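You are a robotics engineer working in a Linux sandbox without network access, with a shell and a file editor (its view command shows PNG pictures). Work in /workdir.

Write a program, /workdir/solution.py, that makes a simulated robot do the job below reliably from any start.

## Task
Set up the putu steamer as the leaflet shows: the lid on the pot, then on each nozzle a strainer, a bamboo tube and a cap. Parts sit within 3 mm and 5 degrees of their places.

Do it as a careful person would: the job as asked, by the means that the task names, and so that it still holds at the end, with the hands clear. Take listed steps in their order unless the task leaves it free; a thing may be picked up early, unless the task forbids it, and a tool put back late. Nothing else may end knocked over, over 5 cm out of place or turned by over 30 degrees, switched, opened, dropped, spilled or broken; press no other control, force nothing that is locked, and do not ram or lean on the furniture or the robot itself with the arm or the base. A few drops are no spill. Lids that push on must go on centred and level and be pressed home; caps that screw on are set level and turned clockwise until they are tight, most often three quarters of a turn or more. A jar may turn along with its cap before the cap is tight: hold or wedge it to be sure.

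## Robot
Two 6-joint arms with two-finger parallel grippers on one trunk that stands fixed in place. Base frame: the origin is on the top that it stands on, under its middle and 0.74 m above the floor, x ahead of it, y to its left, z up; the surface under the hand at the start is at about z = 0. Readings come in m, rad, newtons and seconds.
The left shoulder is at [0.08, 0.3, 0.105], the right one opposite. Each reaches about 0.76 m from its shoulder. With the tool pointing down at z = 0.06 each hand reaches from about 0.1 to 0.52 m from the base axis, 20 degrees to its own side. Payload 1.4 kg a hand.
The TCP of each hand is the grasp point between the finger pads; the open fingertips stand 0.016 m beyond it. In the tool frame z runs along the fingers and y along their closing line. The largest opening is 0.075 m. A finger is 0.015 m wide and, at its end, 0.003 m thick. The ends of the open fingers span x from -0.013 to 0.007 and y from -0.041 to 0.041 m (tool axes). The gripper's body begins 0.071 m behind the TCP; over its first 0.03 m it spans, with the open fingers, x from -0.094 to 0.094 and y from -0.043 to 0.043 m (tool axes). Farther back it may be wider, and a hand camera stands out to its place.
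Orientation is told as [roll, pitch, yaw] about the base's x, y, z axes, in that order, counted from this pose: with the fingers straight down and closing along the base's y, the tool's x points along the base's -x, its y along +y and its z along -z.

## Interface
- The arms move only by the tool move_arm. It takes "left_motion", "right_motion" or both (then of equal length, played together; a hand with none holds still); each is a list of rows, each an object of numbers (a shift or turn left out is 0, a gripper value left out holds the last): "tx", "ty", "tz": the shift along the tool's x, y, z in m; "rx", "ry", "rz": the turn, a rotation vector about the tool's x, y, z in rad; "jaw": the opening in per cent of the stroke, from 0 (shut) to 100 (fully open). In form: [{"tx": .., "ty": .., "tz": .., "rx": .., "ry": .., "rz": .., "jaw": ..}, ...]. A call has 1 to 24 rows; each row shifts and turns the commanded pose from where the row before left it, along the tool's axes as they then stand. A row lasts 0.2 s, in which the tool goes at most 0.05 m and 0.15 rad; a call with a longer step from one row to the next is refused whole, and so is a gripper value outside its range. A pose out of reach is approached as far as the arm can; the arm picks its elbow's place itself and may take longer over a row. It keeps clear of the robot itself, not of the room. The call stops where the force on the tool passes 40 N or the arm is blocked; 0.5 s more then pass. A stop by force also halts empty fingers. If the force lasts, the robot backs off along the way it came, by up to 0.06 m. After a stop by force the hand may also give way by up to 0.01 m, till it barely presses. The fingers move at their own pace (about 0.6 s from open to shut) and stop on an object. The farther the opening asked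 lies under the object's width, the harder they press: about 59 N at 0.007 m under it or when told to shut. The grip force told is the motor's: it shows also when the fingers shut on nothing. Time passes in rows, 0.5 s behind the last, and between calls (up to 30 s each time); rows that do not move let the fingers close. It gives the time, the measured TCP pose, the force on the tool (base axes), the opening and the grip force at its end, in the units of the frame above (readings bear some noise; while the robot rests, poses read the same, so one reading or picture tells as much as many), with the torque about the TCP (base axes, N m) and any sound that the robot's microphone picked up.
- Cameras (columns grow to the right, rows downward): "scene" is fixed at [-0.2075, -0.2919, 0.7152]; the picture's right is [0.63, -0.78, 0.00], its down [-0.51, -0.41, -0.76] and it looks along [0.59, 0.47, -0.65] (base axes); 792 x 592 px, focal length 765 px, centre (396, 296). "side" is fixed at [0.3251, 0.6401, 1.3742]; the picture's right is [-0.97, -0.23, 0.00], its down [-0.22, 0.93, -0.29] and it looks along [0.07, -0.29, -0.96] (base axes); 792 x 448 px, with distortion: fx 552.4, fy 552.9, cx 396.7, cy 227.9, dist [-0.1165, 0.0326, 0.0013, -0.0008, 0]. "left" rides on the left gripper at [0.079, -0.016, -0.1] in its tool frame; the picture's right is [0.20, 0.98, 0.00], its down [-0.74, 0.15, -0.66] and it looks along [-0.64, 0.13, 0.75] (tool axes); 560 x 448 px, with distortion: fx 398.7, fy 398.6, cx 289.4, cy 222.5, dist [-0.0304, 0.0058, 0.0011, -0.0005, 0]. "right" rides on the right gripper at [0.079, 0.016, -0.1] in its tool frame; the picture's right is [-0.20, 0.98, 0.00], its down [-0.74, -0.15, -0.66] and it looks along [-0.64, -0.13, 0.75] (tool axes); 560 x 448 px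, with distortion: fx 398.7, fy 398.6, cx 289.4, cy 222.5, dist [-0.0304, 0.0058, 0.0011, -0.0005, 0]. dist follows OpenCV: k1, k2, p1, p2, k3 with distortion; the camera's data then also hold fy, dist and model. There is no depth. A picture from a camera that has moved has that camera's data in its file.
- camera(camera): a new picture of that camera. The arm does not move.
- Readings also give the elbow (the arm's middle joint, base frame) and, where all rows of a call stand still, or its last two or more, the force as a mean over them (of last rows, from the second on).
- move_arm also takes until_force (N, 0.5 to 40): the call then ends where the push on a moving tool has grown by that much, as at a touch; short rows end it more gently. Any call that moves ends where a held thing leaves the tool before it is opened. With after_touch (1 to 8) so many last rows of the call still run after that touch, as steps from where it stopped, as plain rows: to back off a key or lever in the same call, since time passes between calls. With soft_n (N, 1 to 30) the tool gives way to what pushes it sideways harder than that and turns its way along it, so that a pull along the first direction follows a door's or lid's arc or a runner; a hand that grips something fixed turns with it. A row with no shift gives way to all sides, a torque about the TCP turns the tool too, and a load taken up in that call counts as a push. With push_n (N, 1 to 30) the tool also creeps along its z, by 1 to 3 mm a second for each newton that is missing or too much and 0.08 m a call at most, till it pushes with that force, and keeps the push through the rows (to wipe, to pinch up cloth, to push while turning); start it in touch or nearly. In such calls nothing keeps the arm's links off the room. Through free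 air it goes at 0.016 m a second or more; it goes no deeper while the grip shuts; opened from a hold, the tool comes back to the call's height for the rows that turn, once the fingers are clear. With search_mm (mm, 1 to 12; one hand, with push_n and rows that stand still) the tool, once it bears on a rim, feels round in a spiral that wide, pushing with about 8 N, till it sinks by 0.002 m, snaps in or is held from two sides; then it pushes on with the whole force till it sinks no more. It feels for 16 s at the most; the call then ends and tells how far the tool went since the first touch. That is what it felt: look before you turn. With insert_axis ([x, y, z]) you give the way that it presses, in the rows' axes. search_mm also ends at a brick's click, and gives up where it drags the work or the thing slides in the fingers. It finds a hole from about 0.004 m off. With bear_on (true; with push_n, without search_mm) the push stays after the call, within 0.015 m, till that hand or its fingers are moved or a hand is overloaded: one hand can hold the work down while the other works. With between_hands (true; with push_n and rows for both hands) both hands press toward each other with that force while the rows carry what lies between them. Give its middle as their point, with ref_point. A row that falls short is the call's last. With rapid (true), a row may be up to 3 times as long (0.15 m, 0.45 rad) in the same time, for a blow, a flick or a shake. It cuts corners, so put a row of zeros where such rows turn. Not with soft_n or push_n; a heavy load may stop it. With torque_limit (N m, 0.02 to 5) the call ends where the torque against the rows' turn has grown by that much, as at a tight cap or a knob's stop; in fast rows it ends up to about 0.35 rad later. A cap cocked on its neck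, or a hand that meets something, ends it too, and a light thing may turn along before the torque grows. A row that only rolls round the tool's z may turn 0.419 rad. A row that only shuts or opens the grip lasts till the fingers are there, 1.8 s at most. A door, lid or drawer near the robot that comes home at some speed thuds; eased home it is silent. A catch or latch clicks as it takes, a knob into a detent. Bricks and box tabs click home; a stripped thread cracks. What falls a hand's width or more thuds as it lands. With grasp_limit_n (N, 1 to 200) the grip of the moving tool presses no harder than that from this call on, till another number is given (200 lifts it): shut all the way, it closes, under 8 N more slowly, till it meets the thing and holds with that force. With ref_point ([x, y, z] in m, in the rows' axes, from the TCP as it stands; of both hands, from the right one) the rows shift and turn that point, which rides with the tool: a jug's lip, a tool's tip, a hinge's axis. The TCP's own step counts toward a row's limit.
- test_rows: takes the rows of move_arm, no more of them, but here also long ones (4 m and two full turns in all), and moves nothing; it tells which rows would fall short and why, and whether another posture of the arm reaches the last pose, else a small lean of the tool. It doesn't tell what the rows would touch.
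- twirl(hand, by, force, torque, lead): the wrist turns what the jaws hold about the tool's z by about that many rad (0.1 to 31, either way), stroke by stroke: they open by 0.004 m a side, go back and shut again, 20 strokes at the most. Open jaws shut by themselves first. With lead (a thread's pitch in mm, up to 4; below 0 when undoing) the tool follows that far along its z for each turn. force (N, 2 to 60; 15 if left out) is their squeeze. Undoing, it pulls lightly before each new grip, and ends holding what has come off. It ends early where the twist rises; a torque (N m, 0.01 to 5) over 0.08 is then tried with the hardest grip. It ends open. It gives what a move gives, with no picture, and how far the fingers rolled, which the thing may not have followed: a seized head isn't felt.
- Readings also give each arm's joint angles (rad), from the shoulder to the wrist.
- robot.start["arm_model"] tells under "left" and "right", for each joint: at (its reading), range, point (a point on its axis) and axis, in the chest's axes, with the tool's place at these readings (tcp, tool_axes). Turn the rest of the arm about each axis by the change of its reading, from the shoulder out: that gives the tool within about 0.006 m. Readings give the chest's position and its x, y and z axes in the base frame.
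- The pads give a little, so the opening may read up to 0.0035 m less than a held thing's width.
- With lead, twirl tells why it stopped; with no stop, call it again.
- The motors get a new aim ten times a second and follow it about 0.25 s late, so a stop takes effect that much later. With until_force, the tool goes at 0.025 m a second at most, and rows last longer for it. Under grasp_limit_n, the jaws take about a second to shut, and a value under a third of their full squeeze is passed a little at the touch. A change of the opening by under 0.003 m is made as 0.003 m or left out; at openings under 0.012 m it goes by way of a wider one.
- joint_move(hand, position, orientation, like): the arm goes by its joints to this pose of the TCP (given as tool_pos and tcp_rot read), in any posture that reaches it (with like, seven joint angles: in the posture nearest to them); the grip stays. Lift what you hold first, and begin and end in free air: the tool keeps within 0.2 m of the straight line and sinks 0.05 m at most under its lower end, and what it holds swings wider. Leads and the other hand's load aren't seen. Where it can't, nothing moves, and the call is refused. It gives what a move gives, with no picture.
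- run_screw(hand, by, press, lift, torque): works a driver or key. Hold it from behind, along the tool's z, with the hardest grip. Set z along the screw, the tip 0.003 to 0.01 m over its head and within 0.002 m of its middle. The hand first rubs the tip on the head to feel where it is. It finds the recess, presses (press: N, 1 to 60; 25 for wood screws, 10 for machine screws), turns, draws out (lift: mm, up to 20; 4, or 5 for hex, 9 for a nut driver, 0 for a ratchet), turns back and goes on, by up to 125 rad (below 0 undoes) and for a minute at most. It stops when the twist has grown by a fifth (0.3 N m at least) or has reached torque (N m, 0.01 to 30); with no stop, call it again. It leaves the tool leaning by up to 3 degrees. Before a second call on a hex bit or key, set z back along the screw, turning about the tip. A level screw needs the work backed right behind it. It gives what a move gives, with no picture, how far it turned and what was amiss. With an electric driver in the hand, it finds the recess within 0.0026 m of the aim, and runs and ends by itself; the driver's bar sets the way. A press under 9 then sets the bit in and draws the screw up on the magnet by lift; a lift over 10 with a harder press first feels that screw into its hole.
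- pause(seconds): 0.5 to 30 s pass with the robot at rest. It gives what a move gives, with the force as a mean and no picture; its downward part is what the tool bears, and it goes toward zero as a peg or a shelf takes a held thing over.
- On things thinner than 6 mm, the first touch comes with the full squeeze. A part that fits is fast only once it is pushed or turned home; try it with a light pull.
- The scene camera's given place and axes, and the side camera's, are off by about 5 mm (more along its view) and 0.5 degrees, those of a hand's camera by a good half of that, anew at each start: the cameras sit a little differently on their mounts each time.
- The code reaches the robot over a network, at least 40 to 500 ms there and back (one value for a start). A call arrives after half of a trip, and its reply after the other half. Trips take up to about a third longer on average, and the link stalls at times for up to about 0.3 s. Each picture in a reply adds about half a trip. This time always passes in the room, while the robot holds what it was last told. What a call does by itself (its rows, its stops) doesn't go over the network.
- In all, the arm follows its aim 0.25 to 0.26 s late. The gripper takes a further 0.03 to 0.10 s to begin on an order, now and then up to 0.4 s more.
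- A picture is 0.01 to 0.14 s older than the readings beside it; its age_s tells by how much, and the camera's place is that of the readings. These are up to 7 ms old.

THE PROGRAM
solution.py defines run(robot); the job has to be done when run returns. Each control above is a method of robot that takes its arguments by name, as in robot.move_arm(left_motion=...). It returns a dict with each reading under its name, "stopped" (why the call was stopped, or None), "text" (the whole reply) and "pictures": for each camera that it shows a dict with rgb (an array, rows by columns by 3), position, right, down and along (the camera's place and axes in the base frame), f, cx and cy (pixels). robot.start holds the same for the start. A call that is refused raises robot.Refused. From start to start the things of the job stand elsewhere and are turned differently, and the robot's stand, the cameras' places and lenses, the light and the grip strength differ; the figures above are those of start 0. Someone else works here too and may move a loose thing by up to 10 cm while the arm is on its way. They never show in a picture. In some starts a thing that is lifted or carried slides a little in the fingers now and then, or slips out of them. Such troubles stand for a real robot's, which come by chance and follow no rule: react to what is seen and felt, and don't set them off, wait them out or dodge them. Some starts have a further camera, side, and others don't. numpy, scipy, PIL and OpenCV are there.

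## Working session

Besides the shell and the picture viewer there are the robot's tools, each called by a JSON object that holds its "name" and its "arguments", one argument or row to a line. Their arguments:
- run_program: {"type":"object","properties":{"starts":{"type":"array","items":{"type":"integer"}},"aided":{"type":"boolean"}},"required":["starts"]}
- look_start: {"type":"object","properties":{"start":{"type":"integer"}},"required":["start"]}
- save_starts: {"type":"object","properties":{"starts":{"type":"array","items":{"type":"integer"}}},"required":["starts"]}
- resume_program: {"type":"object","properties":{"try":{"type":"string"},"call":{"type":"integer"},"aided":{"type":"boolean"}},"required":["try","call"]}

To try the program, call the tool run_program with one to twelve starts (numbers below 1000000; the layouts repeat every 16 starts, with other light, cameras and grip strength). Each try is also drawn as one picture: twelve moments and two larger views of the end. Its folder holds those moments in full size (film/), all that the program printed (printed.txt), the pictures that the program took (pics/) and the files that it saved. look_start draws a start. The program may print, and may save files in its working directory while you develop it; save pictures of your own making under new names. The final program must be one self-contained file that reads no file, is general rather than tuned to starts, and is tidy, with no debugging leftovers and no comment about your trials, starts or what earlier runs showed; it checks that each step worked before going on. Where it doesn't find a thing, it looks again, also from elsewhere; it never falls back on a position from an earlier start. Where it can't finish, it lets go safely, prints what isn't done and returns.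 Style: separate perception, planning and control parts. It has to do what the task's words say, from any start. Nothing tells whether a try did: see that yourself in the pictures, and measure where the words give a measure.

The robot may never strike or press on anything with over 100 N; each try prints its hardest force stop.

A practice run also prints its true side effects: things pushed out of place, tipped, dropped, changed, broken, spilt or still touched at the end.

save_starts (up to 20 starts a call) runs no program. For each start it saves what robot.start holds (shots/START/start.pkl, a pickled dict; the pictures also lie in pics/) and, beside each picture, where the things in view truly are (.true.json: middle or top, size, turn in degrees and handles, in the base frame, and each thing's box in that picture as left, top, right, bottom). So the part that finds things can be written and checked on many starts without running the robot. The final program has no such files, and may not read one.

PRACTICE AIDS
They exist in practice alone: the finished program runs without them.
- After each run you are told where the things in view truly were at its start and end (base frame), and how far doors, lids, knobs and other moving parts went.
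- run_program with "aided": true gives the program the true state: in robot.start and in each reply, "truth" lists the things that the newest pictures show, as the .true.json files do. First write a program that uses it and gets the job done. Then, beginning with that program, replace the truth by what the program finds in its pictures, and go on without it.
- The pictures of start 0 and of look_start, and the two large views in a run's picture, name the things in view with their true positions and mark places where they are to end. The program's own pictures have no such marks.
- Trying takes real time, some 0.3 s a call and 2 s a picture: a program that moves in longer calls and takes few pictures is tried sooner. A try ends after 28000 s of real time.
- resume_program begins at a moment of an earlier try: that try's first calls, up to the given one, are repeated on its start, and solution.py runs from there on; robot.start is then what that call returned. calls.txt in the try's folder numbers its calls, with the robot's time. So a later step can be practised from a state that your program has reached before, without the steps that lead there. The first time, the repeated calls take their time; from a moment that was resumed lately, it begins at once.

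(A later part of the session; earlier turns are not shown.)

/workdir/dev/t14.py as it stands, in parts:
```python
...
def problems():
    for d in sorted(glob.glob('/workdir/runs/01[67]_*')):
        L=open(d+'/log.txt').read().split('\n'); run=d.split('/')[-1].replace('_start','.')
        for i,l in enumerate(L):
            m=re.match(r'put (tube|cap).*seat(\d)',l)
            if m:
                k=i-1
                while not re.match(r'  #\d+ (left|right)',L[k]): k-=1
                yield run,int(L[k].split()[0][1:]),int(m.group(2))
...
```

View /workdir/runs/020_start31/film.png

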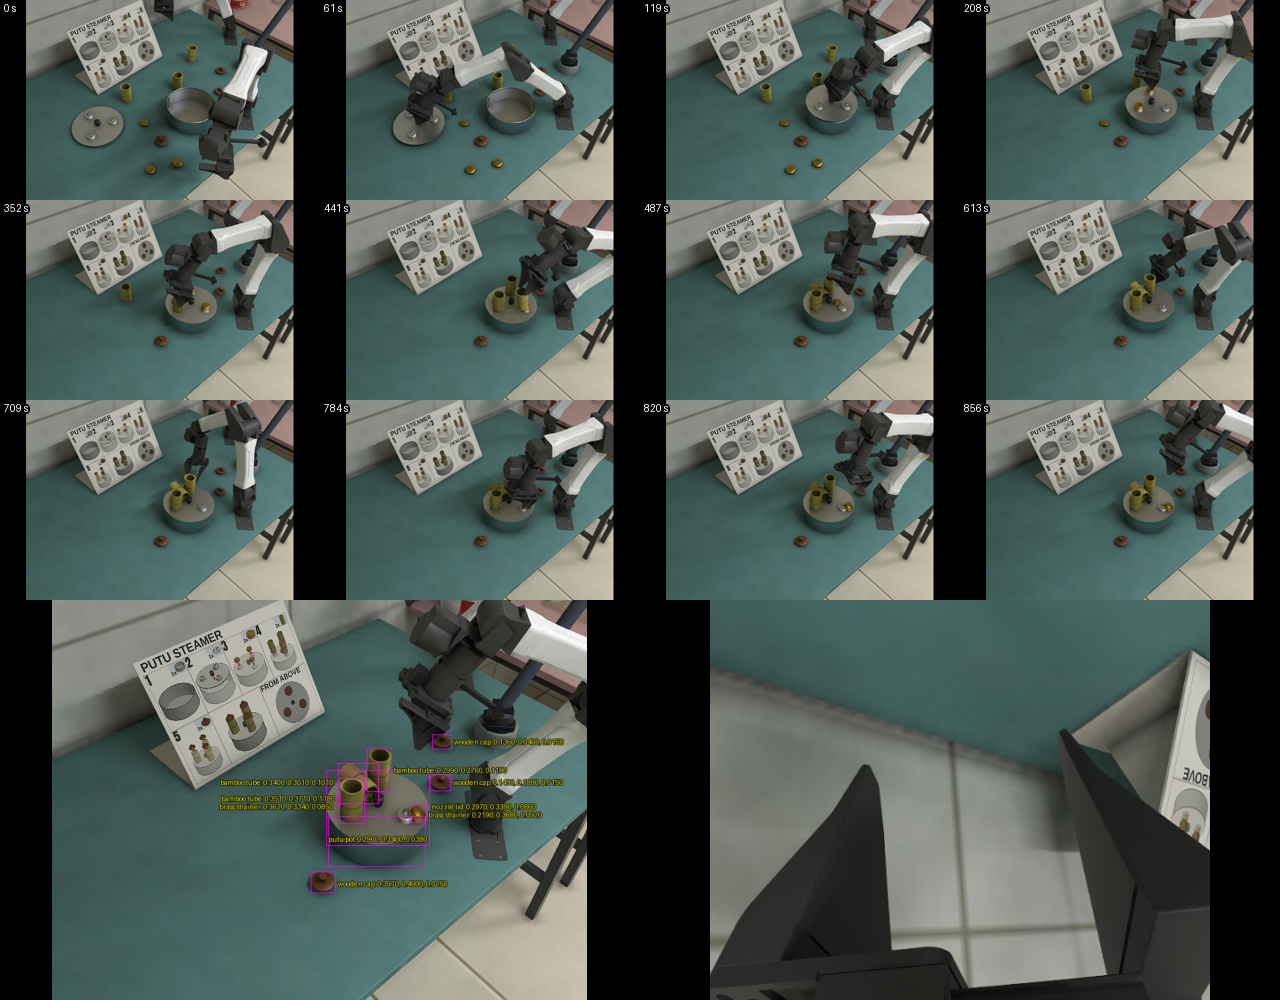

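```bash
cd /workdir/runs/020_start31; sed -n '36,75p;205,340p' log.txt | cut -c1-230
```

```text
    c29 56s l m4 at[665.2 438.5 30.2] t45 err[0.1 0.1 -1.0] F[1 0 -0] gap48.0 
    c30 57s l m1 at[664.2 438.5 29.8] t45 err[-0.9 0.2 -1.4] F[2 -1 1] gap23.5 
    c31 60s l m12 at[658.6 436.8 38.6] t43 err[-4.2 -1.1 -14.0] F[1 1 -4] gap23.5 
  #18 left c32 0.4s lid*:0.74[11 6 -2]t2
  #19 scene c33 0.2s lid*:0.80[11 6 -1]t2 pot:0.76[12 3 -1] tub:0.73[12 4 -0] cap:0.70[10 4 -0] str:0.96[10 5 -0] str:0.90[9 4 -0] str:0.95[9 5 -1]
  #20 side c34 0.3s lid*:0.94[11 6 -1]t2 pot:0.96[12 3 -1] tub:0.90[12 6 0] tub:0.84[14 3 -0] tub:0.69[12 4 -0] cap:0.84[9 4 -0] cap:0.67[12 3 -0] cap:0.81[12 4 0]
put lid[0.667 0.438 0.006] seatNone (cpu 15)
    c35 64s l m18 at[628.1 442.6 121.2] t49 err F[3 1 0] gap0.0 stopped in row 6 (left hand): the held thing left the tool; the commanded pose is now the measured one
TROUBLE stopped in row 6 (left hand): the held thing left the tool; the commanded pose is now the measured one
recover (cpu 15)
    c36 66s l m4 at[629.4 442.3 123.9] t49 err[0.4 -0.5 -0.1] F[-0 -1 0] gap0.0 
    c37 67s l m1 at[629.4 442.5 124.0] t49 err F[-0 -0 0] gap36.0 
suspect_seats lid[0.638 0.443 0.087] (cpu 15)
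    c38 69s l m10 at[605.1 439.4 171.2] t48 err[0.0 -1.4 -6.6] F[-0 -1 -1] gap36.0 
  #21 left c39 0.1s
  #22 scene c40 3.2s pot:0.74[12 3 -1] tub:0.74[12 4 -0] cap:0.69[9 4 -0] cap:0.71[12 3 0] str:0.96[10 6 -0] str:0.95[9 4 -0] str:0.93[9 5 -1] NEW:lid[0.65 0.44 0.00][13 11 -1]
  #23 side c41 0.9s tub:0.84[13 6 0] tub:0.83[14 4 -0] tub:0.71[12 4 -0] cap:0.86[9 4 -0] cap:0.72[12 5 -0] cap:0.83[12 4 0]
    c42 76s l j0 at[605.4 439.3 171.5] t48 err F[0 1 0] gap36.0 
    c43 79s l m8 at[554.6 406.4 141.0] t32 err[-0.4 -0.7 2.2] F[-3 -0 -3] gap75.0 
  #24 left c44 1.4s tub:0.75[12 6 0] NEW:lid[0.65 0.44 0.00][10 7 -0] DEL:lid[0.65 0.44 0.00]
fill lid (cpu 21)
  #25 scene c45 0.3s lid:0.78[10 7 -0] pot:0.75[12 3 -1] tub:0.71[12 4 -0] cap:0.72[9 4 -0] cap:0.72[12 4 0] str:0.98[10 6 -0] str:0.90[9 4 -0] str:0.93[9 5 -1]
  #26 side c46 0.2s tub:0.85[12 6 0] tub:0.82[14 4 -0] tub:0.74[12 5 -0] cap:0.88[9 4 -0] cap:0.67[12 5 -0] cap:0.86[12 4 0]
take lid[0.649 0.440 0.000] (cpu 22)
    c47 83s l m1 at[554.5 409.6 140.8] t32 err[-0.6 -0.1 2.2] F[0 0 1] gap48.0 
    c48 85s l m9 at[627.9 431.4 77.9] t40 err[-0.2 0.5 3.9] F[-0 -0 -0] gap48.0 
  #27 left c49 0.2s lid:0.72[10 7 -0]
    c50 87s l m4 at[628.9 433.9 77.3] t40 err[0.9 0.8 3.4] F[-1 -0 0] gap48.0 
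    c51 90s l m8 at[643.0 437.2 38.4] t41 err[0.3 0.2 3.4] F[0 -1 0] gap48.0 
  #28 left c52 0.3s lid:0.87[10 7 -0]
    c53 92s l m4 at[642.5 437.7 36.3] t40 err[0.1 -0.1 4.3] F[0 -1 0] gap48.0 
    c54 94s l m4 at[641.8 437.6 31.9] t40 err[-0.6 -0.2 0.0] F[-1 -0 -1] gap48.0 
    c55 95s l m1 at[642.1 438.0 31.9] t40 err[-0.2 0.3 0.0] F[-1 -0 0] gap23.4 
    c56 98s l m12 at[636.6 436.3 40.9] t38 err[-4.3 -1.3 -14.1] F[0 1 -4] gap23.4 
  #29 left c57 0.2s lid*:0.78[10 7 -1]t2
  #30 scene c58 0.3s lid*:0.82[10 7 -1]t2 pot:0.76[12 3 -1] tub:0.74[12 5 -0] cap:0.69[9 4 -0] str:0.98[10 6 -0] str:0.93[9 4 -0] str:0.93[9 5 -1]
  #31 side c59 0.3s lid*:0.95[10 7 -1]t2 pot:0.97[12 3 -1] tub:0.85[12 6 0] tub:0.83[13 4 -0] tub:0.67[12 5 -0] cap:0.89[9 4 -0] cap:0.70[12 6 -0] cap:0.81[12 4 0]
put lid[0.643 0.438 0.006] seatNone (cpu 23)
    c60 104s l m17 at[470.3 417.7 142.3] t36 err[-0.1 0.0 -2.2] F[0 0 -4] gap23.4 
    c61 108s l m17 at[291.7 350.6 126.4] t40 err[-0.2 0.1 -0.1] F[1 -1 -4] gap23.4 
  #72 left c160 0.2s tub:HIDDEN0.94 tub:0.74[11 4 -0]
    c161 264s l m4 at[355.0 178.2 65.7] t25 err[0.6 -0.1 2.4] F[0 0 0] gap70.2 
    c162 266s l m4 at[354.9 178.2 63.4] t25 err[0.4 0.0 0.0] F[0 -0 0] gap70.2 
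    c163 268s l m1 at[354.3 178.6 62.2] t25 err[-0.2 0.4 -1.2] F[1 0 -1] gap44.2 
    c164 270s l m7 at[353.9 178.7 81.4] t24 err[-0.3 0.5 -5.7] F[-0 -0 -1] gap44.2 
  #73 left c165 0.3s tub:0.82[11 6 0] tub*:0.74[12 4 -0]t1
put tube[0.359 0.177 0.018] seat1 (cpu 43)
    c166 276s l m22 at[342.4 382.9 181.3] t25 err[0.4 0.5 0.6] F[1 0 1] gap44.2 
  #74 left c167 0.3s tub:0.81[11 6 0] tub*:0.70[11 5 0]t1 cap:0.84[9 4 -0]
      miss [0.6 -0.3 41.2] lean 0.6
    c168 278s l m5 at[340.8 383.1 170.1] t25 err[-1.3 -0.0 0.8] F[0 -1 1] gap44.2 
    c169 280s l m4 at[341.2 383.4 170.1] t25 err[-0.8 0.1 0.8] F[-1 1 -1] gap44.2 
INJECTED DROP tube
    c171 283s l m4 at[343.1 384.0 169.2] t25 err F[-1 0 0] gap43.8 the held thing left the tool (test)
TROUBLE the held thing left the tool (test)
recover (cpu 44)
    c172 285s l m6 at[342.7 383.4 183.2] t25 err[-0.5 -0.6 -0.9] F[-1 -0 -1] gap43.8 
set_down tube[0.348 0.385 0.121] (cpu 44)
lay tube[0.348 0.385 0.121] spot[0.36 0.18 -0.00]L0 (cpu 44)
    c173 286s l j0 at[342.5 383.6 183.2] t25 err F[-1 1 -0] gap43.8 
    c174 290s l m15 at[381.9 258.4 186.6] t33 err[-0.5 1.1 3.0] F[-0 -0 0] gap43.2 
    c175 294s l m15 at[365.0 178.4 93.6] t28 err[11.0 0.1 15.8] F[-1 2 6] gap43.2 
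  #75 left c176 1.0s tub:0.81[11 6 0] tub*:MISSED0.24 tub*:MISSED0.29 tub*:MISSED0.32
    c177 297s l m8 at[373.3 173.1 91.9] t31 err[20.3 -4.8 23.6] F[0 2 10] gap43.2 
    c178 299s l m6 at[373.1 173.8 90.8] t31 err[20.1 -4.0 22.5] F[-1 2 14] gap43.0 
    c179 301s l m6 at[372.7 173.9 89.3] t31 err[19.7 -3.8 21.0] F[-1 3 19] gap43.0 
    c180 303s l m6 at[372.1 174.4 86.2] t30 err[19.1 -3.2 18.1] F[-3 4 21] gap43.0 
    c181 305s l m6 at[369.9 175.5 78.2] t29 err[16.7 -2.0 10.4] F[-0 3 21] gap43.5 
    c182 309s l m14 at[370.4 175.7 75.7] t29 err[16.6 -2.5 14.5] F[-2 4 25] gap43.5 
    c183 310s l m1 at[317.2 188.3 18.5] t14 err F[2 0 2] gap57.6 the left arm hasn't got to where it was sent
    c184 313s l m10 at[295.9 191.1 64.9] t11 err[-15.5 -0.3 -6.7] F[-0 -0 -1] gap57.4 
  #76 left c185 2.0s NEW:tub[0.38 0.17 0.00][12 3 0]
  #77 scene c186 0.2s lid:0.88[10 4 -0] tub:0.80[11 6 0] tub:0.72[12 4 -0] cap:0.69[9 4 -0] cap:0.73[11 5 0] str:0.88[7 1 0] str:0.67[13 5 0] str:GONE0.63
  #78 side c187 0.3s lid:0.88[10 4 -0] tub:0.92[11 6 0] tub:0.81[13 4 0] cap:0.79[9 4 -0] cap:0.70[11 5 0] cap:0.91[11 5 0] str:0.75[7 2 0] str:GONE0.60
fill tube (cpu 48)
  #79 scene c188 0.3s lid:0.88[10 4 -0] tub:0.82[11 6 0] tub:0.60[11 4 -0] cap:0.72[9 4 -0] cap:0.75[11 5 0] str:0.88[8 2 -0] str:0.72[13 5 0] str:GONE0.61
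  #80 side c189 0.3s lid:0.90[10 4 -0] tub:0.90[11 6 0] tub:0.86[13 4 0] cap:0.82[9 4 -0] cap:0.69[11 5 0] cap:0.89[11 5 0] str:0.78[8 2 -0] str:GONE0.60
take tube[0.381 0.172 -0.000] (cpu 50)
    c190 320s l j0 at[296.4 192.6 65.3] t11 err F[-2 -1 1] gap57.4 
    c191 323s l m7 at[364.3 180.4 116.7] t24 err[-1.2 1.9 -0.6] F[-1 0 -0] gap69.4 
  #81 left c192 0.2s tub:0.92[11 6 0] tub:0.81[11 4 0]
    c193 325s l m4 at[364.3 180.0 117.4] t24 err[-1.3 1.1 0.0] F[0 -1 -0] gap69.4 
    c194 328s l m10 at[376.3 174.1 69.6] t25 err[-0.3 -0.4 3.1] F[0 0 1] gap69.4 
  #82 left c195 0.2s tub:0.94[11 6 0] tub:0.69[11 4 0]
    c196 330s l m4 at[376.4 174.4 65.6] t25 err[-0.0 0.4 2.0] F[1 0 0] gap69.4 
    c197 332s l m4 at[376.0 174.4 62.1] t25 err[-0.4 0.5 -1.3] F[-1 0 -0] gap69.4 
    c198 334s l m1 at[375.6 173.9 62.0] t25 err[-0.8 -0.0 -1.4] F[-1 1 -1] gap43.5 
    c199 336s l m7 at[374.6 173.8 83.3] t24 err[-1.0 -0.0 -3.4] F[-0 0 -1] gap43.5 
  #83 left c200 0.3s tub:0.82[11 6 0] tub*:0.76[11 5 0]t1
put tube[0.380 0.172 0.021] seat1 (cpu 51)
    c201 340s l m14 at[402.4 257.2 199.4] t38 err[0.7 -0.3 -2.7] F[0 1 -0] gap43.5 
    c202 344s l m14 at[343.3 382.6 179.9] t25 err[2.0 -0.3 -0.6] F[0 -0 0] gap43.5 
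  #84 left c203 0.3s tub:0.82[11 6 0] tub*:0.69[10 5 0]t1 cap:0.82[9 4 -0]
      miss [2.7 -1.0 40.1] lean 0.5
    c204 346s l m5 at[341.4 382.8 169.6] t24 err[0.0 -0.6 0.5] F[0 1 -0] gap43.5 
  #85 left c205 0.3s tub:0.77[11 6 0] tub*:0.73[10 5 -0] cap:0.83[9 4 -0]
      miss [-0.2 -0.7 29.4] lean 0.2
    c206 350s l m13 at[343.0 382.0 140.0] t25 err[1.8 -1.5 2.7] F[1 -0 4] gap43.5 
  #86 left c207 0.3s lid:HIDDEN1.00 tub:0.81[11 6 0] tub*:0.72[10 4 0]t1 cap:0.82[9 4 -0]
      miss [2.3 -2.2 0.1] lean 0.7
release tube[0.349 0.383 0.078] seat1 (cpu 53)
    c208 352s l m1 at[342.4 382.2 139.5] t25 err[0.5 -1.3 1.2] F[0 -0 0] gap57.6 
    c209 354s l m10 at[330.5 379.8 190.1] t25 err[-0.1 -0.3 -3.3] F[0 0 -2] gap57.6 
  #87 left c210 0.3s tub:0.77[11 6 0] tub:0.82[10 5 -0] cap:0.83[9 4 -0]
      miss [2.3 -2.1 -0.5] lean 0.4
fill tube (cpu 53)
  #88 scene c211 0.3s lid:0.90x26[10 4 -0] tub:0.77[11 6 0] tub:0.71[10 4 0] cap:0.69[9 4 -0] cap:0.75[11 5 0] str:0.77x40[8 2 -1]
  #89 side c212 0.2s lid:0.97[10 4 -0] tub:0.88[11 6 0] tub:0.88[12 4 0] cap:0.79[9 4 -0] cap:0.77[10 5 0] cap:0.90[10 5 0] str:0.85x18[13 5 0]
take tube[0.581 0.275 0.000] (cpu 54)
    c213 361s l m15 at[561.1 276.5 119.0] t30 err[0.3 1.1 1.7] F[1 1 1] gap69.6 
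  #90 left c214 0.1s tub:0.79[11 5 0]
    c215 363s l m4 at[562.6 274.2 118.9] t30 err[1.9 0.1 1.6] F[-2 0 -2] gap69.6 
    c216 367s l m10 at[575.6 273.9 70.4] t30 err[0.5 -0.2 3.8] F[-1 -0 1] gap69.6 
  #91 left c217 0.1s tub:0.78[11 5 0]
    c218 369s l m4 at[575.4 274.1 66.6] t30 err[0.3 -0.2 3.1] F[0 -1 1] gap69.6 
    c219 370s l m4 at[575.2 274.3 64.0] t30 err[0.2 0.1 0.5] F[0 0 0] gap69.6 
    c220 372s l m1 at[574.4 274.3 61.5] t30 err[-0.6 0.1 -1.9] F[-1 -0 -1] gap44.2 
    c221 374s l m7 at[574.6 274.2 81.6] t30 err[0.2 0.2 -4.7] F[-1 0 -1] gap44.2 
  #92 left c222 0.2s tub*:0.83[11 5 1]
put tube[0.581 0.274 0.021] seat0 (cpu 55)
    c223 378s l m14 at[450.1 277.6 166.9] t30 err[2.6 -0.4 -1.1] F[2 0 -1] gap44.2 
    c224 382s l m14 at[299.2 285.1 180.3] t30 err[1.9 -1.1 0.9] F[1 0 -1] gap44.2 
  #93 left c225 0.4s lid:HIDDEN0.80 tub*:0.76[9 4 0]t1 tub:0.85[10 4 0]
      miss [2.2 -1.5 40.9] lean 0.4
    c226 384s l m5 at[297.2 284.9 168.4] t30 err[0.0 -1.3 0.1] F[0 -0 0] gap44.2 
    c227 386s l m4 at[297.8 285.7 168.0] t30 err[0.6 -0.6 -0.3] F[-0 -0 0] gap44.2 
    c228 387s l m4 at[297.7 286.6 168.0] t30 err[0.5 0.2 -0.3] F[0 0 -1] gap44.2 
  #94 left c229 0.2s lid:HIDDEN0.77 tub*:0.75[10 4 -0] tub:0.85[10 4 0]
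      miss [0.7 -0.7 28.7] lean 0.1
    c230 391s l m13 at[296.0 286.8 140.1] t30 err[-1.2 -0.1 3.6] F[-1 0 3] gap44.0 
  #95 left c231 0.4s lid:HIDDEN0.84 tub*:0.75[10 3 0]t2 tub:0.87[10 5 0]
      miss [-3.1 0.0 0.9] lean 1.9
release tube[0.302 0.286 0.078] seat0 (cpu 56)
    c232 393s l m1 at[296.1 286.8 138.9] t30 err[-1.9 0.5 1.8] F[0 1 1] gap57.9 
    c233 396s l m10 at[282.2 287.9 191.3] t30 err[0.5 0.5 -1.9] F[-0 -1 -1] gap57.9 
  #96 left c234 0.3s lid:HIDDEN0.82 tub:0.82[10 3 -0] tub:0.87[10 5 0]
      miss [-3.3 -0.5 -0.3] lean 0.4
fill tube (cpu 57)
  #97 scene c235 0.3s lid:0.90x21[10 4 -0] tub:0.81[10 3 0] tub:0.74[10 4 0] cap:0.67[9 4 -0] cap:0.76[10 5 0] cap:0.74[10 5 0] str:0.79x25[8 2 -1]
  #98 side c236 0.2s lid:0.95[10 4 -0] tub:0.84[12 4 0] tub:0.71x33[10 4 0] cap:0.76[9 4 -0] cap:0.77[11 5 0] cap:0.85[10 5 0]
take tube[0.295 -0.042 0.000] (cpu 58)
    c237 402s l m18 at[289.1 -22.0 119.1] t30 err[2.9 1.6 1.6] F[-1 1 0] gap70.1 
  #99 left c238 0.1s tub:0.84[12 4 0]
    c239 404s l m4 at[286.1 -25.0 119.1] t30 err[1.9 0.1 1.6] F[1 0 -0] gap70.1 
    c240 408s l m10 at[293.5 -37.8 70.3] t30 err[2.0 0.0 3.5] F[-1 1 1] gap70.1 
  #100 left c241 0.2s tub:0.78[12 4 0]
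    c242 410s l m4 at[294.1 -36.5 66.9] t30 err[2.2 0.8 3.3] F[0 0 0] gap70.1 
    c243 412s l m4 at[290.9 -38.2 63.7] t30 err[-0.5 -0.5 0.2] F[-1 1 -1] gap70.1 
    c244 413s l m4 at[290.8 -37.0 61.6] t30 err[-0.6 0.8 -1.9] F[-2 1 1] gap70.1 
    c245 415s l m4 at[290.6 -37.6 62.3] t30 err[-0.8 0.2 -1.2] F[-0 1 -1] gap70.1 
    c246 416s l m4 at[291.3 -38.1 63.4] t30 err[0.0 -0.2 -0.1] F[-0 0 0] gap70.1 
    c247 418s l m1 at[291.2 -38.3 63.4] t30 err[-0.1 -0.4 -0.1] F[-1 1 -1] gap44.6 
    c248 420s l m7 at[292.2 -38.7 84.0] t30 err[1.2 -0.3 -4.4] F[0 0 -1] gap44.6 
  #101 left c249 0.2s tub*:0.68[12 3 1]
put tube[0.295 -0.044 0.021] seat2 (cpu 59)
    c250 428s l m18 at[359.1 118.6 191.2] t38 err[0.3 -1.4 -1.2] F[-0 -0 -1] gap43.0 
    c251 432s l m18 at[308.3 291.8 251.0] t41 err[3.3 -0.6 1.0] F[1 -1 -0] gap43.0 
    c252 436s l m18 at[246.8 369.9 197.0] t35 err[12.5 -0.2 14.6] F[0 -2 6] gap43.0 
  #102 left c253 0.6s lid:HIDDEN0.76 tub:0.72[10 4 0] tub*:MISSED0.23[-4 -6 28]t3 tub*:0.56x16[-4 -6 28]t3
      miss [-3.2 -17.6 54.6] lean 12.9
    c254 441s l m15 at[254.4 376.6 191.0] t51 err[15.5 -0.0 16.3] F[0 -0 3] gap43.0 
    c255 443s l m5 at[253.7 377.6 190.5] t51 err[14.8 1.0 15.8] F[0 0 4] gap43.0 
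    c256 444s l m5 at[255.0 378.4 189.6] t51 err[16.2 1.9 14.9] F[2 1 6] gap43.0 
    c257 446s l m5 at[255.5 379.0 188.8] t52 err[16.7 2.6 14.1] F[2 -0 6] gap43.0 
    c258 448s l m5 at[255.2 379.5 187.9] t52 err[16.4 2.9 13.2] F[3 -1 6] gap43.0 
  #103 left c259 0.4s tub*:MISSED0.07[11 4 3]t11 tub*:0.47x24[11 4 3]t11 tub:0.83x16[10 4 0]
      miss [19.5 12.1 24.6] lean 5.5
TROUBLE a pose is out of the left arm's reach
recover (cpu 62)
    c260 452s l m11 at[244.8 376.9 183.8] t48 err[-12.6 -2.0 -21.2] F[0 -1 -0] gap43.0 
set_down tube[0.247 0.381 0.091] (cpu 62)
lay tube[0.247 0.381 0.091] spot[0.29 -0.04 -0.00]L0 (cpu 63)
    c261 460s l m18 at[381.2 269.0 214.0] t56 err F[-1 -0 -1] gap7.7 stopped in row 14 (left hand): the held thing left the tool; the commanded pose is now the measured one
TROUBLE stopped in row 14 (left hand): the held thing left the tool; the commanded pose is now the measured one
    c262 461s l m1 at[381.1 268.7 214.0] t56 err F[1 -0 0] gap58.4 
suspect_seats tube[0.393 0.270 0.124] (cpu 67)
```

```bash
cd /workdir/runs/020_start27; sed -n '178,330p' log.txt | cut -c1-200
```

```text
    c139 230s l m1 at[251.1 -36.8 61.9] t25 err[0.2 0.4 -1.5] F[1 0 0] gap44.4 
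    c140 232s l m7 at[250.9 -36.9 82.0] t24 err[-0.1 -0.1 -4.9] F[-0 -0 -1] gap44.4 
  #62 left c141 0.3s tub*:0.75[5 -1 -0]t1 tub:0.86[6 -1 -0]
put tube[0.254 -0.041 0.019] seat0 (cpu 37)
    c142 238s l m20 at[351.9 71.0 180.1] t25 err[-2.7 -1.9 0.1] F[-1 1 -1] gap44.4 
  #63 left c143 0.3s lid:HIDDEN0.71 tub*:0.72[4 -0 0]t1 tub:0.83[6 -1 -0] cap:HIDDEN0.79
      miss [-3.3 -3.0 40.4] lean 0.4
    c144 240s l m5 at[353.1 71.4 168.1] t25 err[-1.5 -2.0 -0.5] F[1 -1 -0] gap44.4 
INJECTED DROP tube
    c146 243s l m4 at[354.7 72.6 169.3] t25 err F[-1 0 1] gap44.2 the held thing left the tool (test)
TROUBLE the held thing left the tool (test)
recover (cpu 38)
    c147 245s l m6 at[355.2 72.4 183.3] t25 err[0.4 -0.4 -1.0] F[-1 1 -1] gap44.2 
set_down tube[0.360 0.069 0.121] (cpu 38)
lay tube[0.360 0.069 0.121] spot[0.25 -0.04 -0.00]L0 (cpu 38)
    c148 246s l j0 at[355.2 72.4 183.3] t25 err F[-0 0 -2] gap44.2 
    c149 250s l m20 at[317.7 -0.4 167.9] t31 err F[-1 2 -1] gap0.0 stopped in row 9 (left hand): the held thing left the tool; the commanded pose is now the measured one
TROUBLE stopped in row 9 (left hand): the held thing left the tool; the commanded pose is now the measured one
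    c150 252s l m1 at[317.8 -0.1 168.1] t31 err F[0 -0 0] gap57.8 
suspect_seats tube[0.323 -0.006 0.105] (cpu 39)
    c151 254s l m10 at[309.0 11.7 220.8] t31 err[1.1 0.5 -1.3] F[-1 0 -1] gap57.8 
  #64 left c152 0.3s tub:0.77[7 -1 -0]
  #65 scene c153 0.7s cap:0.81[4 -1 -0] NEW:tub[0.22 -0.06 0.00]L90[7 1 0]t90
  #66 side c154 0.3s tub:0.73[6 -4 -0] tub:0.70[3 -2 1] cap:0.64[5 -0 -0] str:0.55[-0 4 -0] str:GONE0.34
    c155 258s l j0 at[308.4 10.2 221.7] t31 err F[-1 -1 0] gap57.8 
    c156 261s l m14 at[133.1 -45.4 140.2] t9 err[1.8 -1.2 1.4] F[1 2 -1] gap74.9 
  #67 left c157 1.1s cap:0.84[4 -2 -0] cap:0.77[5 -1 0] NEW:tub[0.22 -0.07 -0.00]L90[4 -1 0]t90 DEL:tub[0.22 -0.06 0.00]
INJECTED SHOVE
rake tube[0.221 -0.066 -0.000] (cpu 43)
    c158 269s l m1 at[133.0 -45.6 138.9] t9 err[0.8 -1.7 0.1] F[0 -0 1] gap0.0 
    c159 273s l m18 at[187.7 -112.3 69.9] t0 err[-1.8 1.3 2.1] F[-0 1 1] gap0.0 
  #68 left c160 0.3s tub:HIDDEN0.97 tub:0.84[4 -1 -0]t90 cap:0.90[4 -1 0]
    c161 277s l m4 at[189.2 -112.3 69.7] t0 err[-1.5 0.6 2.1] F[-0 1 -0] gap0.0 
  #69 left c162 0.2s tub:HIDDEN0.96 tub:0.81[4 -1 -0]t90 cap:0.91[4 -1 0]
    c163 279s l m4 at[189.6 -112.5 69.5] t0 err[-1.0 0.4 1.9] F[-1 -0 -0] gap0.0 
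    c164 280s l m4 at[191.5 -112.8 67.8] t-0 err[0.7 0.1 0.3] F[-1 0 -1] gap0.0 
    c165 284s l m14 at[191.6 -114.6 25.2] t0 err[0.9 -1.8 2.5] F[-0 -0 -0] gap0.0 
    c166 288s l m18 at[215.6 -68.0 20.4] t-0 err[-0.9 0.3 -2.3] F[0 -1 -0] gap0.0 
    c167 291s l m10 at[215.1 -69.5 73.5] t-1 err[-1.2 -1.1 -4.0] F[2 -3 1] gap0.0 
  #70 scene c168 0.8s tub:0.87[3 -2 0] cap:0.81[4 -1 -0] NEW:tub[0.25 -0.02 0.00]L90[2 -1 1]t90
  #71 side c169 0.8s tub:0.66[6 -4 -0] tub:0.71[3 -2 0] str:0.71x20[-0 4 -0] str:GONE0.34 str:0.47[-4 14 -0]
    c170 297s l m10 at[163.9 63.0 147.8] t7 err[-1.3 -0.9 1.0] F[1 0 -0] gap74.4 
  #72 left c171 1.1s lid:HIDDEN0.29 tub:0.81[6 -4 -0] cap:0.81[4 -2 0] cap:HIDDEN0.86 str:GONE0.23 NEW:tub[0.25 -0.02 -0.00]L90[4 -3 1]t90 DEL:tub[0.25 -0.02 0.00]
INJECTED SHOVE
rake tube[0.250 -0.022 -0.000] (cpu 52)
    c172 304s l m1 at[163.7 63.4 148.5] t8 err[-1.4 -0.4 1.5] F[0 -0 -0] gap0.0 
    c173 307s l m10 at[208.4 -49.0 70.2] t-0 err[-1.1 2.7 2.2] F[0 2 0] gap0.0 
  #73 left c174 0.2s tub:0.86[6 -3 -0] tub:0.84[4 -3 0]t90 cap:0.86[3 -2 0]
    c175 311s l m4 at[209.4 -50.1 69.2] t0 err[0.0 1.5 1.6] F[-0 0 -0] gap0.0 
  #74 left c176 0.1s tub:0.84[6 -3 -0] tub:0.81[4 -2 0]t90 cap:0.84[3 -2 0]
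    c177 313s l m4 at[208.8 -50.5 69.2] t0 err[-0.6 1.1 1.6] F[-0 2 -0] gap0.0 
    c178 314s l m4 at[209.3 -51.8 68.2] t-0 err[-0.0 -0.2 0.5] F[-2 2 -1] gap0.0 
    c179 318s l m14 at[209.4 -52.6 24.6] t0 err[0.1 -1.1 2.1] F[0 -0 0] gap0.0 
    c180 322s l m17 at[232.8 -40.2 22.8] t2 err[-10.9 -17.5 0.5] F[-2 -4 1] gap0.0 
    c181 325s l m11 at[241.0 -24.9 73.7] t-0 err[-3.0 -2.2 -3.8] F[-0 0 -1] gap0.0 
  #75 scene c182 0.4s tub:0.88[3 -2 0] cap:0.79[4 -1 -0]
  #76 side c183 0.5s tub:0.70[6 -4 -0] tub:0.70[3 -2 0] str:0.74x19[-0 4 -0] str:GONE0.32
    c184 329s l m10 at[190.3 12.4 128.3] t9 err[1.1 -0.9 -1.4] F[1 -2 0] gap74.9 
  #77 left c185 1.1s tub:0.84[6 -4 -0] cap:HIDDEN0.90 NEW:tub[0.28 -0.01 -0.00]L90[4 -2 -0]t90
  #78 scene c186 0.3s cap:0.78[4 -1 -0] str:GONE0.26
  #79 side c187 0.2s tub:0.69[6 -4 -0] tub:0.65[3 -2 0] tub:0.61[3 -2 0]t90 str:0.62[-0 4 -0] str:GONE0.35
fill strainer (cpu 59)
  #80 scene c188 0.3s cap:0.81[4 -1 -0]
  #81 side c189 0.7s tub:0.68[6 -5 -0] tub:0.67[3 -2 0] tub:0.62[2 -3 0]t90 str:0.64[-0 3 -1] NEW:str[0.35 0.03 0.08]L87[0 3 8]t25
TROUBLE no strainer is found
recover (cpu 60)
    c190 336s l m10 at[185.0 14.7 182.1] t9 err[-1.1 0.5 -0.4] F[-0 2 -0] gap74.9 
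  #82 left c191 1.0s lid:HIDDEN0.42 tub:0.79[6 -4 -0] tub:0.78[3 -3 0]t90 cap:HIDDEN0.93 str:HIDDEN0.88s17x231 str:HIDDEN0.43 NEW:str[0.35 0.03 0.08]L25[0 -3 3]t25 DEL:str[0.35 0.03 0.08]
  #83 scene c192 0.2s cap:0.81[4 -1 -0]
  #84 side c193 0.2s tub:0.73[6 -4 -0] tub:0.70[3 -2 0] tub:0.62[3 -2 0]t90 str:0.70x17[0 3 -1] str:0.69[3 -3 1]t25
fill strainer (cpu 62)
  #85 scene c194 0.3s cap:0.80[4 -1 -0]
  #86 side c195 0.2s tub:0.71[6 -4 -0] tub:0.72[3 -2 0] tub:0.61[2 -2 0]t90 str:0.73[0 3 -1] str:0.68[3 -3 1]t25
take strainer[0.355 0.026 0.078] (cpu 63)
    c196 341s l m1 at[183.5 14.7 182.7] t9 err[-1.3 0.5 -0.2] F[0 0 -0] gap55.9 
    c197 345s l m15 at[348.3 31.2 136.5] t16 err[-3.1 0.0 1.4] F[0 0 0] gap55.9 
  #87 left c198 0.2s tub:0.81[5 -4 -0] tub:0.94x16[3 -2 -0]t90 cap:0.77[3 -3 0] str:0.80s19[3 -3 1]t25
    c199 347s l m4 at[346.8 31.0 135.3] t16 err[-3.1 0.3 -0.6] F[-0 1 -1] gap55.9 
    c200 349s l m7 at[351.5 27.5 111.9] t16 err[-1.6 0.0 3.5] F[-0 -0 1] gap55.9 
  #88 left c201 0.2s tub:0.70[5 -4 -0] tub:0.82[3 -3 -0]t90 cap:0.84[3 -3 0] str:0.83x32[3 -3 1]t25
    c202 351s l m4 at[351.8 26.0 109.3] t16 err[-0.7 -1.0 3.6] F[-1 0 2] gap55.9 
    c203 352s l m4 at[352.0 27.3 105.4] t16 err[-0.7 0.2 -0.3] F[1 0 0] gap55.9 
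    c204 354s l m1 at[352.3 27.9 103.4] t16 err[-0.5 0.8 -2.3] F[-1 -1 -0] gap31.4 
    c205 357s l m10 at[351.6 29.1 147.1] t16 err[-1.1 0.8 -1.3] F[-1 1 -0] gap31.4 
  #89 left c206 0.2s tub:0.81[5 -4 -0] tub:0.85[3 -3 -0]t90 cap:0.76[3 -4 0] str*:0.81[3 -0 2]t25
put strainer[0.354 0.029 0.124] seat0 (cpu 64)
    c207 362s l m21 at[354.1 70.7 130.0] t41 err[-1.1 -1.7 1.0] F[0 -0 -0] gap31.4 
  #90 left c208 0.3s lid:HIDDEN0.18 tub:0.62x37[5 -4 -0] str*:0.78[1 -1 2]t1
      miss [-1.2 -2.2 24.1] lean 0.6
    c209 365s l m5 at[354.8 70.7 122.3] t41 err[0.1 -1.6 4.3] F[-0 0 0] gap31.4 
    c210 366s l m4 at[354.7 70.9 118.4] t41 err[-0.1 -1.4 0.4] F[-3 1 -1] gap31.4 
    c211 368s l m4 at[355.2 71.7 118.0] t41 err[0.3 -0.6 0.0] F[-1 -1 0] gap31.4 
  #91 left c212 0.3s lid:HIDDEN0.18 tub:0.68[5 -4 -0] str*:0.69[2 -1 2]t1
      miss [0.6 -0.4 12.0] lean 0.3
    c213 370s l m8 at[360.7 68.2 115.0] t43 err[6.4 -4.3 12.2] F[1 -1 4] gap31.4 
  #92 left c214 0.3s lid:HIDDEN0.20 tub:0.67[5 -4 -0] str*:0.72[1 -1 1]t3
      miss [6.2 -4.1 9.7] lean 2.2
    c215 374s l m13 at[358.5 70.4 114.9] t44 err[6.7 -4.7 12.6] F[-2 2 2] gap31.4 
  #93 left c216 0.3s lid:HIDDEN0.18 tub:0.63[5 -5 -0] str*:0.71[0 -1 2]t4
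      miss [3.3 -1.6 10.0] lean 3.7
    c217 377s l m8 at[357.4 72.5 118.5] t43 err[-1.6 1.9 -6.3] F[-1 0 -2] gap31.4 
    c218 379s l m6 at[355.2 74.7 115.7] t41 err[0.8 1.4 -1.5] F[-1 1 -1] gap31.4 
    c219 381s l m4 at[353.5 74.9 116.7] t40 err[-0.9 1.5 -0.5] F[-1 1 -1] gap31.4 
    c220 382s l m4 at[354.0 74.4 117.3] t40 err[-0.4 1.0 0.1] F[0 -0 -1] gap31.4 
    c221 384s l m4 at[353.9 74.4 116.5] t40 err[-0.5 1.0 -0.7] F[0 -0 -1] gap31.4 
    c222 385s l m4 at[354.5 72.8 116.9] t40 err[0.1 -0.6 -0.3] F[0 1 -1] gap31.4 
  #94 left c223 0.3s lid:HIDDEN0.14 tub:0.62[5 -5 -0] str*:0.73[-1 -0 3]t1
      miss [-2.7 3.3 12.0] lean 0.8
    c224 387s l m4 at[355.6 71.4 116.3] t40 err[-0.0 -0.8 -0.5] F[-1 1 -1] gap31.4 
    c225 388s l m4 at[355.7 71.7 116.4] t40 err[0.2 -0.5 -0.4] F[-0 0 -1] gap31.4 
  #95 left c226 0.4s lid:HIDDEN0.13 tub:0.60[5 -5 -0] str*:0.75[-1 0 3]t2
      miss [-1.2 1.6 11.4] lean 0.5
    c227 391s l m8 at[360.8 67.2 115.5] t42 err[5.6 -5.2 13.9] F[1 -0 4] gap31.4 
  #96 left c228 0.5s lid:HIDDEN0.18 tub:0.65[5 -5 -0] str*:0.65[-4 1 3]t2
      miss [1.6 -2.2 11.8] lean 2.6
    c229 396s l m16 at[364.1 65.8 115.5] t43 err[7.2 -7.1 14.8] F[-1 1 2] gap31.4 
  #97 left c230 0.4s lid:HIDDEN0.19 tub:0.67[5 -5 -0] str*:0.61[-4 1 3]t2
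      miss [4.7 -4.5 11.6] lean 2.1
    c231 399s l m8 at[364.1 64.9 122.6] t43 err[0.1 -0.6 -2.5] F[0 -0 -1] gap31.4 
    c232 401s l m5 at[359.4 69.1 116.8] t42 err[1.7 -2.5 1.1] F[1 -1 0] gap31.4 
    c233 402s l m4 at[358.2 70.7 116.4] t41 err[0.4 -1.0 0.7] F[0 -0 -1] gap31.4 
    c234 404s l m4 at[357.5 71.8 116.3] t41 err[-0.3 0.1 0.6] F[-0 -1 1] gap31.4 
  #98 left c235 0.3s lid:HIDDEN0.17 tub:0.68[5 -5 -0] str*:0.65[-4 0 4]t2
      miss [-2.9 1.9 12.2] lean 0.4
    c236 406s l m8 at[364.2 65.6 114.9] t44 err[6.5 -6.3 14.3] F[0 -1 4] gap31.4 
  #99 left c237 0.4s lid:HIDDEN0.18 tub:0.64x15[5 -5 -0] str*:0.59[-3 0 3]t1
      miss [5.9 -4.6 11.2] lean 2.0
    c238 412s l m19 at[362.9 69.6 114.6] t46 err[9.0 -5.6 14.2] F[-1 1 2] gap31.4 
  #100 left c239 0.7s lid:HIDDEN0.16 tub:0.56[5 -5 -0] str*:MISSED0.53 str*:MISSED0.53 str*:MISSED0.63
TROUBLE the strainer isn't where it was
recover (cpu 68)
    c240 415s l m9 at[363.1 70.6 124.9] t45 err[0.1 0.7 -4.5] F[0 1 -1] gap31.4 
set_down strainer[0.363 0.069 0.110] (cpu 68)
lay strainer[0.363 0.069 0.110] spot[0.35 -0.06 0.00]L0 (cpu 68)
    c241 420s l m18 at[370.9 -26.1 119.3] t34 err[-0.3 0.2 2.9] F[-0 0 0] gap31.4 
    c242 424s l m18 at[351.2 -62.6 38.1] t43 err[0.5 0.4 4.6] F[-0 2 0] gap31.4 
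  #101 left c243 0.3s tub:0.92x18[4 -4 -0] tub:HIDDEN0.75 str*:0.59[-4 -9 2]t3
    c244 426s l m5 at[351.5 -60.7 24.8] t43 err[0.1 1.0 1.2] F[-0 5 -1] gap31.4 
    c245 428s l m6 at[352.6 -62.1 20.8] t43 err[1.0 -0.2 4.2] F[-1 0 -0] gap31.4 
    c246 429s l m1 at[352.5 -62.0 19.7] t43 err[-0.2 0.5 0.6] F[0 0 0] gap44.4 
    c247 431s l m7 at[343.8 -64.5 46.4] t43 err[2.3 2.3 -3.9] F[2 -4 -0] gap44.4 
  #102 left c248 0.5s tub:0.88[4 -4 -0] tub:0.69[3 -3 -0]t90 NEW:str[0.36 -0.06 0.00][3 -3 -0]
  #103 scene c249 0.2s tub:0.80[3 -2 0] tub:0.82[3 -2 -0]t90 cap:0.80[3 -1 -0]
  #104 side c250 0.3s tub:0.69[4 -4 -0] tub:0.72[3 -2 0] tub:0.57[2 -2 -0]t90 str:0.70x17[-0 3 -1] str:0.51[-4 13 -0]
fill strainer (cpu 70)
  #105 scene c251 0.2s tub:0.80[3 -2 0] tub:0.83[2 -2 -0]t90 cap:0.78[3 -1 -0]
  #106 side c252 0.3s tub:0.69[4 -4 -0] tub:0.71[3 -2 0] tub:0.55[2 -2 -0]t90 str:0.70[-0 3 -1] str:0.55[-4 13 0]
rest (cpu 72)
    c253 441s l m22 at[231.8 300.8 235.9] t30 err[0.9 0.9 1.6] F[1 -1 1] gap44.4 
    c254 445s r m15 at[246.6 -54.7 185.3] t15 err[0.6 -1.0 -1.8] F[-0 -2 -0] gap74.9 
  #107 right c255 0.4s lid:0.71[1 9 -1] tub:MISSED0.13[14 17 -0] tub:0.90[14 17 -0] tub:HIDDEN0.68x127 str:0.91[-5 13 0] str:MISSED0.19[15 11 -0] str:0.92s19[15 11 -0]
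    c256 449s r m8 at[164.2 -126.1 195.4] t15 err[-0.4 0.2 2.2] F[0 0 -1] gap74.9 
  #108 right c257 0.7s lid:0.69x22[-2 6 -1] tub:0.86[10 12 -0] tub:MISSED0.86x298[6 1 -0]t90 tub:0.85[6 1 -0]t90 cap:MISSED0.23[18 3 0] cap:0.75[18 3 0] str:0.89[-7 10 -0] str:1.00[10 7 -0]
```

```bash
cd /workdir/runs; for f in 01[0-9]_*/log.txt 020_*/log.txt; do grep -Hn -o "^  #[0-9]* \|[a-z]*\*:MISSED[^ ]*\( [-0-9]* [-0-9]*\]\)\?\|left the tool; the.*\|INJECTED.*" $f | grep -v "#" | awk -F: '{printf "%s:%s %s %s %s | ", ($1!=p?$1:""),$2,$3,$4,$5; p=$1} END{if(NR)print ""}' | sed 's/left the tool; the commanded pose is now the measured one/LEFT/g; s/\/log.txt//' | cut -c1-400; done
```

```text
010_start8:235 LEFT   | :236 LEFT   | 
013_start16:83 INJECTED DROP strainer   | :210 INJECTED DROP tube   | :298 INJECTED DROP cap   | 
013_start18:83 INJECTED DROP strainer   | :212 LEFT   | :213 LEFT   | :242 INJECTED DROP tube   | :454 INJECTED DROP cap   | 
013_start20:85 INJECTED DROP strainer   | :1613 str* MISSED0.89x80[-14 4 1]  | :2306 str* MISSED0.79x44[-11 5 1]  | 
014_start20:80 INJECTED DROP strainer   | :272 INJECTED DROP cap   | 
014_start21:97 lid* MISSED0.22  | :97 lid* MISSED0.33  | :97 lid* MISSED0.29  | :105 lid* MISSED0.32  | :105 lid* MISSED0.30  | :105 lid* MISSED0.30  | :221 INJECTED DROP strainer   | :439 INJECTED DROP cap   | 
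014_start26:88 INJECTED DROP strainer   | 
016_start65:337 str* MISSED0.71x44[-10 2 2]  | :346 str* MISSED0.45[-5 -7 -8]  | :350 str* MISSED0.47[13 -1 -3]  | 
017_start86:213 LEFT   | :214 LEFT   | 
018_start97:386 LEFT   | :387 LEFT   | 
019_start100:91 INJECTED DROP strainer   | :335 INJECTED DROP cap   | 
019_start103:83 INJECTED DROP strainer   | :302 INJECTED DROP cap   | 
019_start104:82 INJECTED DROP strainer   | :363 str* MISSED0.79x49[-5 -1 11]  | 
019_start105:46 lid* MISSED0.19  | :46 lid* MISSED0.30  | :46 lid* MISSED0.38  | :54 lid* MISSED0.34  | :54 lid* MISSED0.34  | :54 lid* MISSED0.34  | :128 INJECTED DROP strainer   | :310 LEFT   | :311 LEFT   | :429 INJECTED DROP cap   | 
019_start107:109 INJECTED DROP strainer   | 
019_start109:84 INJECTED DROP strainer   | 
020_start20:183 INJECTED DROP tube   | :193 INJECTED SHOVE   | :211 INJECTED SHOVE   | :237 INJECTED SHOVE   | 
020_start24:179 INJECTED DROP tube   | :188 tub* MISSED0.18  | :188 tub* MISSED0.25  | :188 tub* MISSED0.40  | :262 str* MISSED0.47[-7 -3 0]  | :274 INJECTED SHOVE   | :291 INJECTED SHOVE   | :308 INJECTED SHOVE   | 
020_start27:186 INJECTED DROP tube   | :194 LEFT   | :195 LEFT   | :205 INJECTED SHOVE   | :221 INJECTED SHOVE   | :306 str* MISSED0.53  | :306 str* MISSED0.53  | :306 str* MISSED0.63  | :566 LEFT   | :567 LEFT   | :1096 LEFT   | :1097 LEFT   | :1216 tub* MISSED0.90x44  | :1216 tub* MISSED0.43  | :1216 tub* MISSED0.43  | :1224 tub* MISSED0.39  | :1224 tub* MISSED0.39  | :1224 tub* MISSED0.39  | 
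020_start29:81 LEFT   | :82 LEFT   | :200 INJECTED SHOVE   | :220 INJECTED SHOVE   | :238 INJECTED SHOVE   | :409 INJECTED DROP tube   | 
020_start30:193 INJECTED DROP tube   | 
020_start31:43 LEFT   | :44 LEFT   | :217 INJECTED DROP tube   | :227 tub* MISSED0.24  | :227 tub* MISSED0.29  | :227 tub* MISSED0.32  | :323 tub* MISSED0.23[-4 -6 28]  | :330 tub* MISSED0.07[11 4 3]  | :337 LEFT   | :338 LEFT   | :422 str* MISSED0.44[7 -11 0]  | :497 str* MISSED0.92s19x327[9 3 0]  | :553 str* MISSED0.70s19x225[9 2 0]  | :558 str* MISSED0.90s16x144[8 3 0]  | 
```

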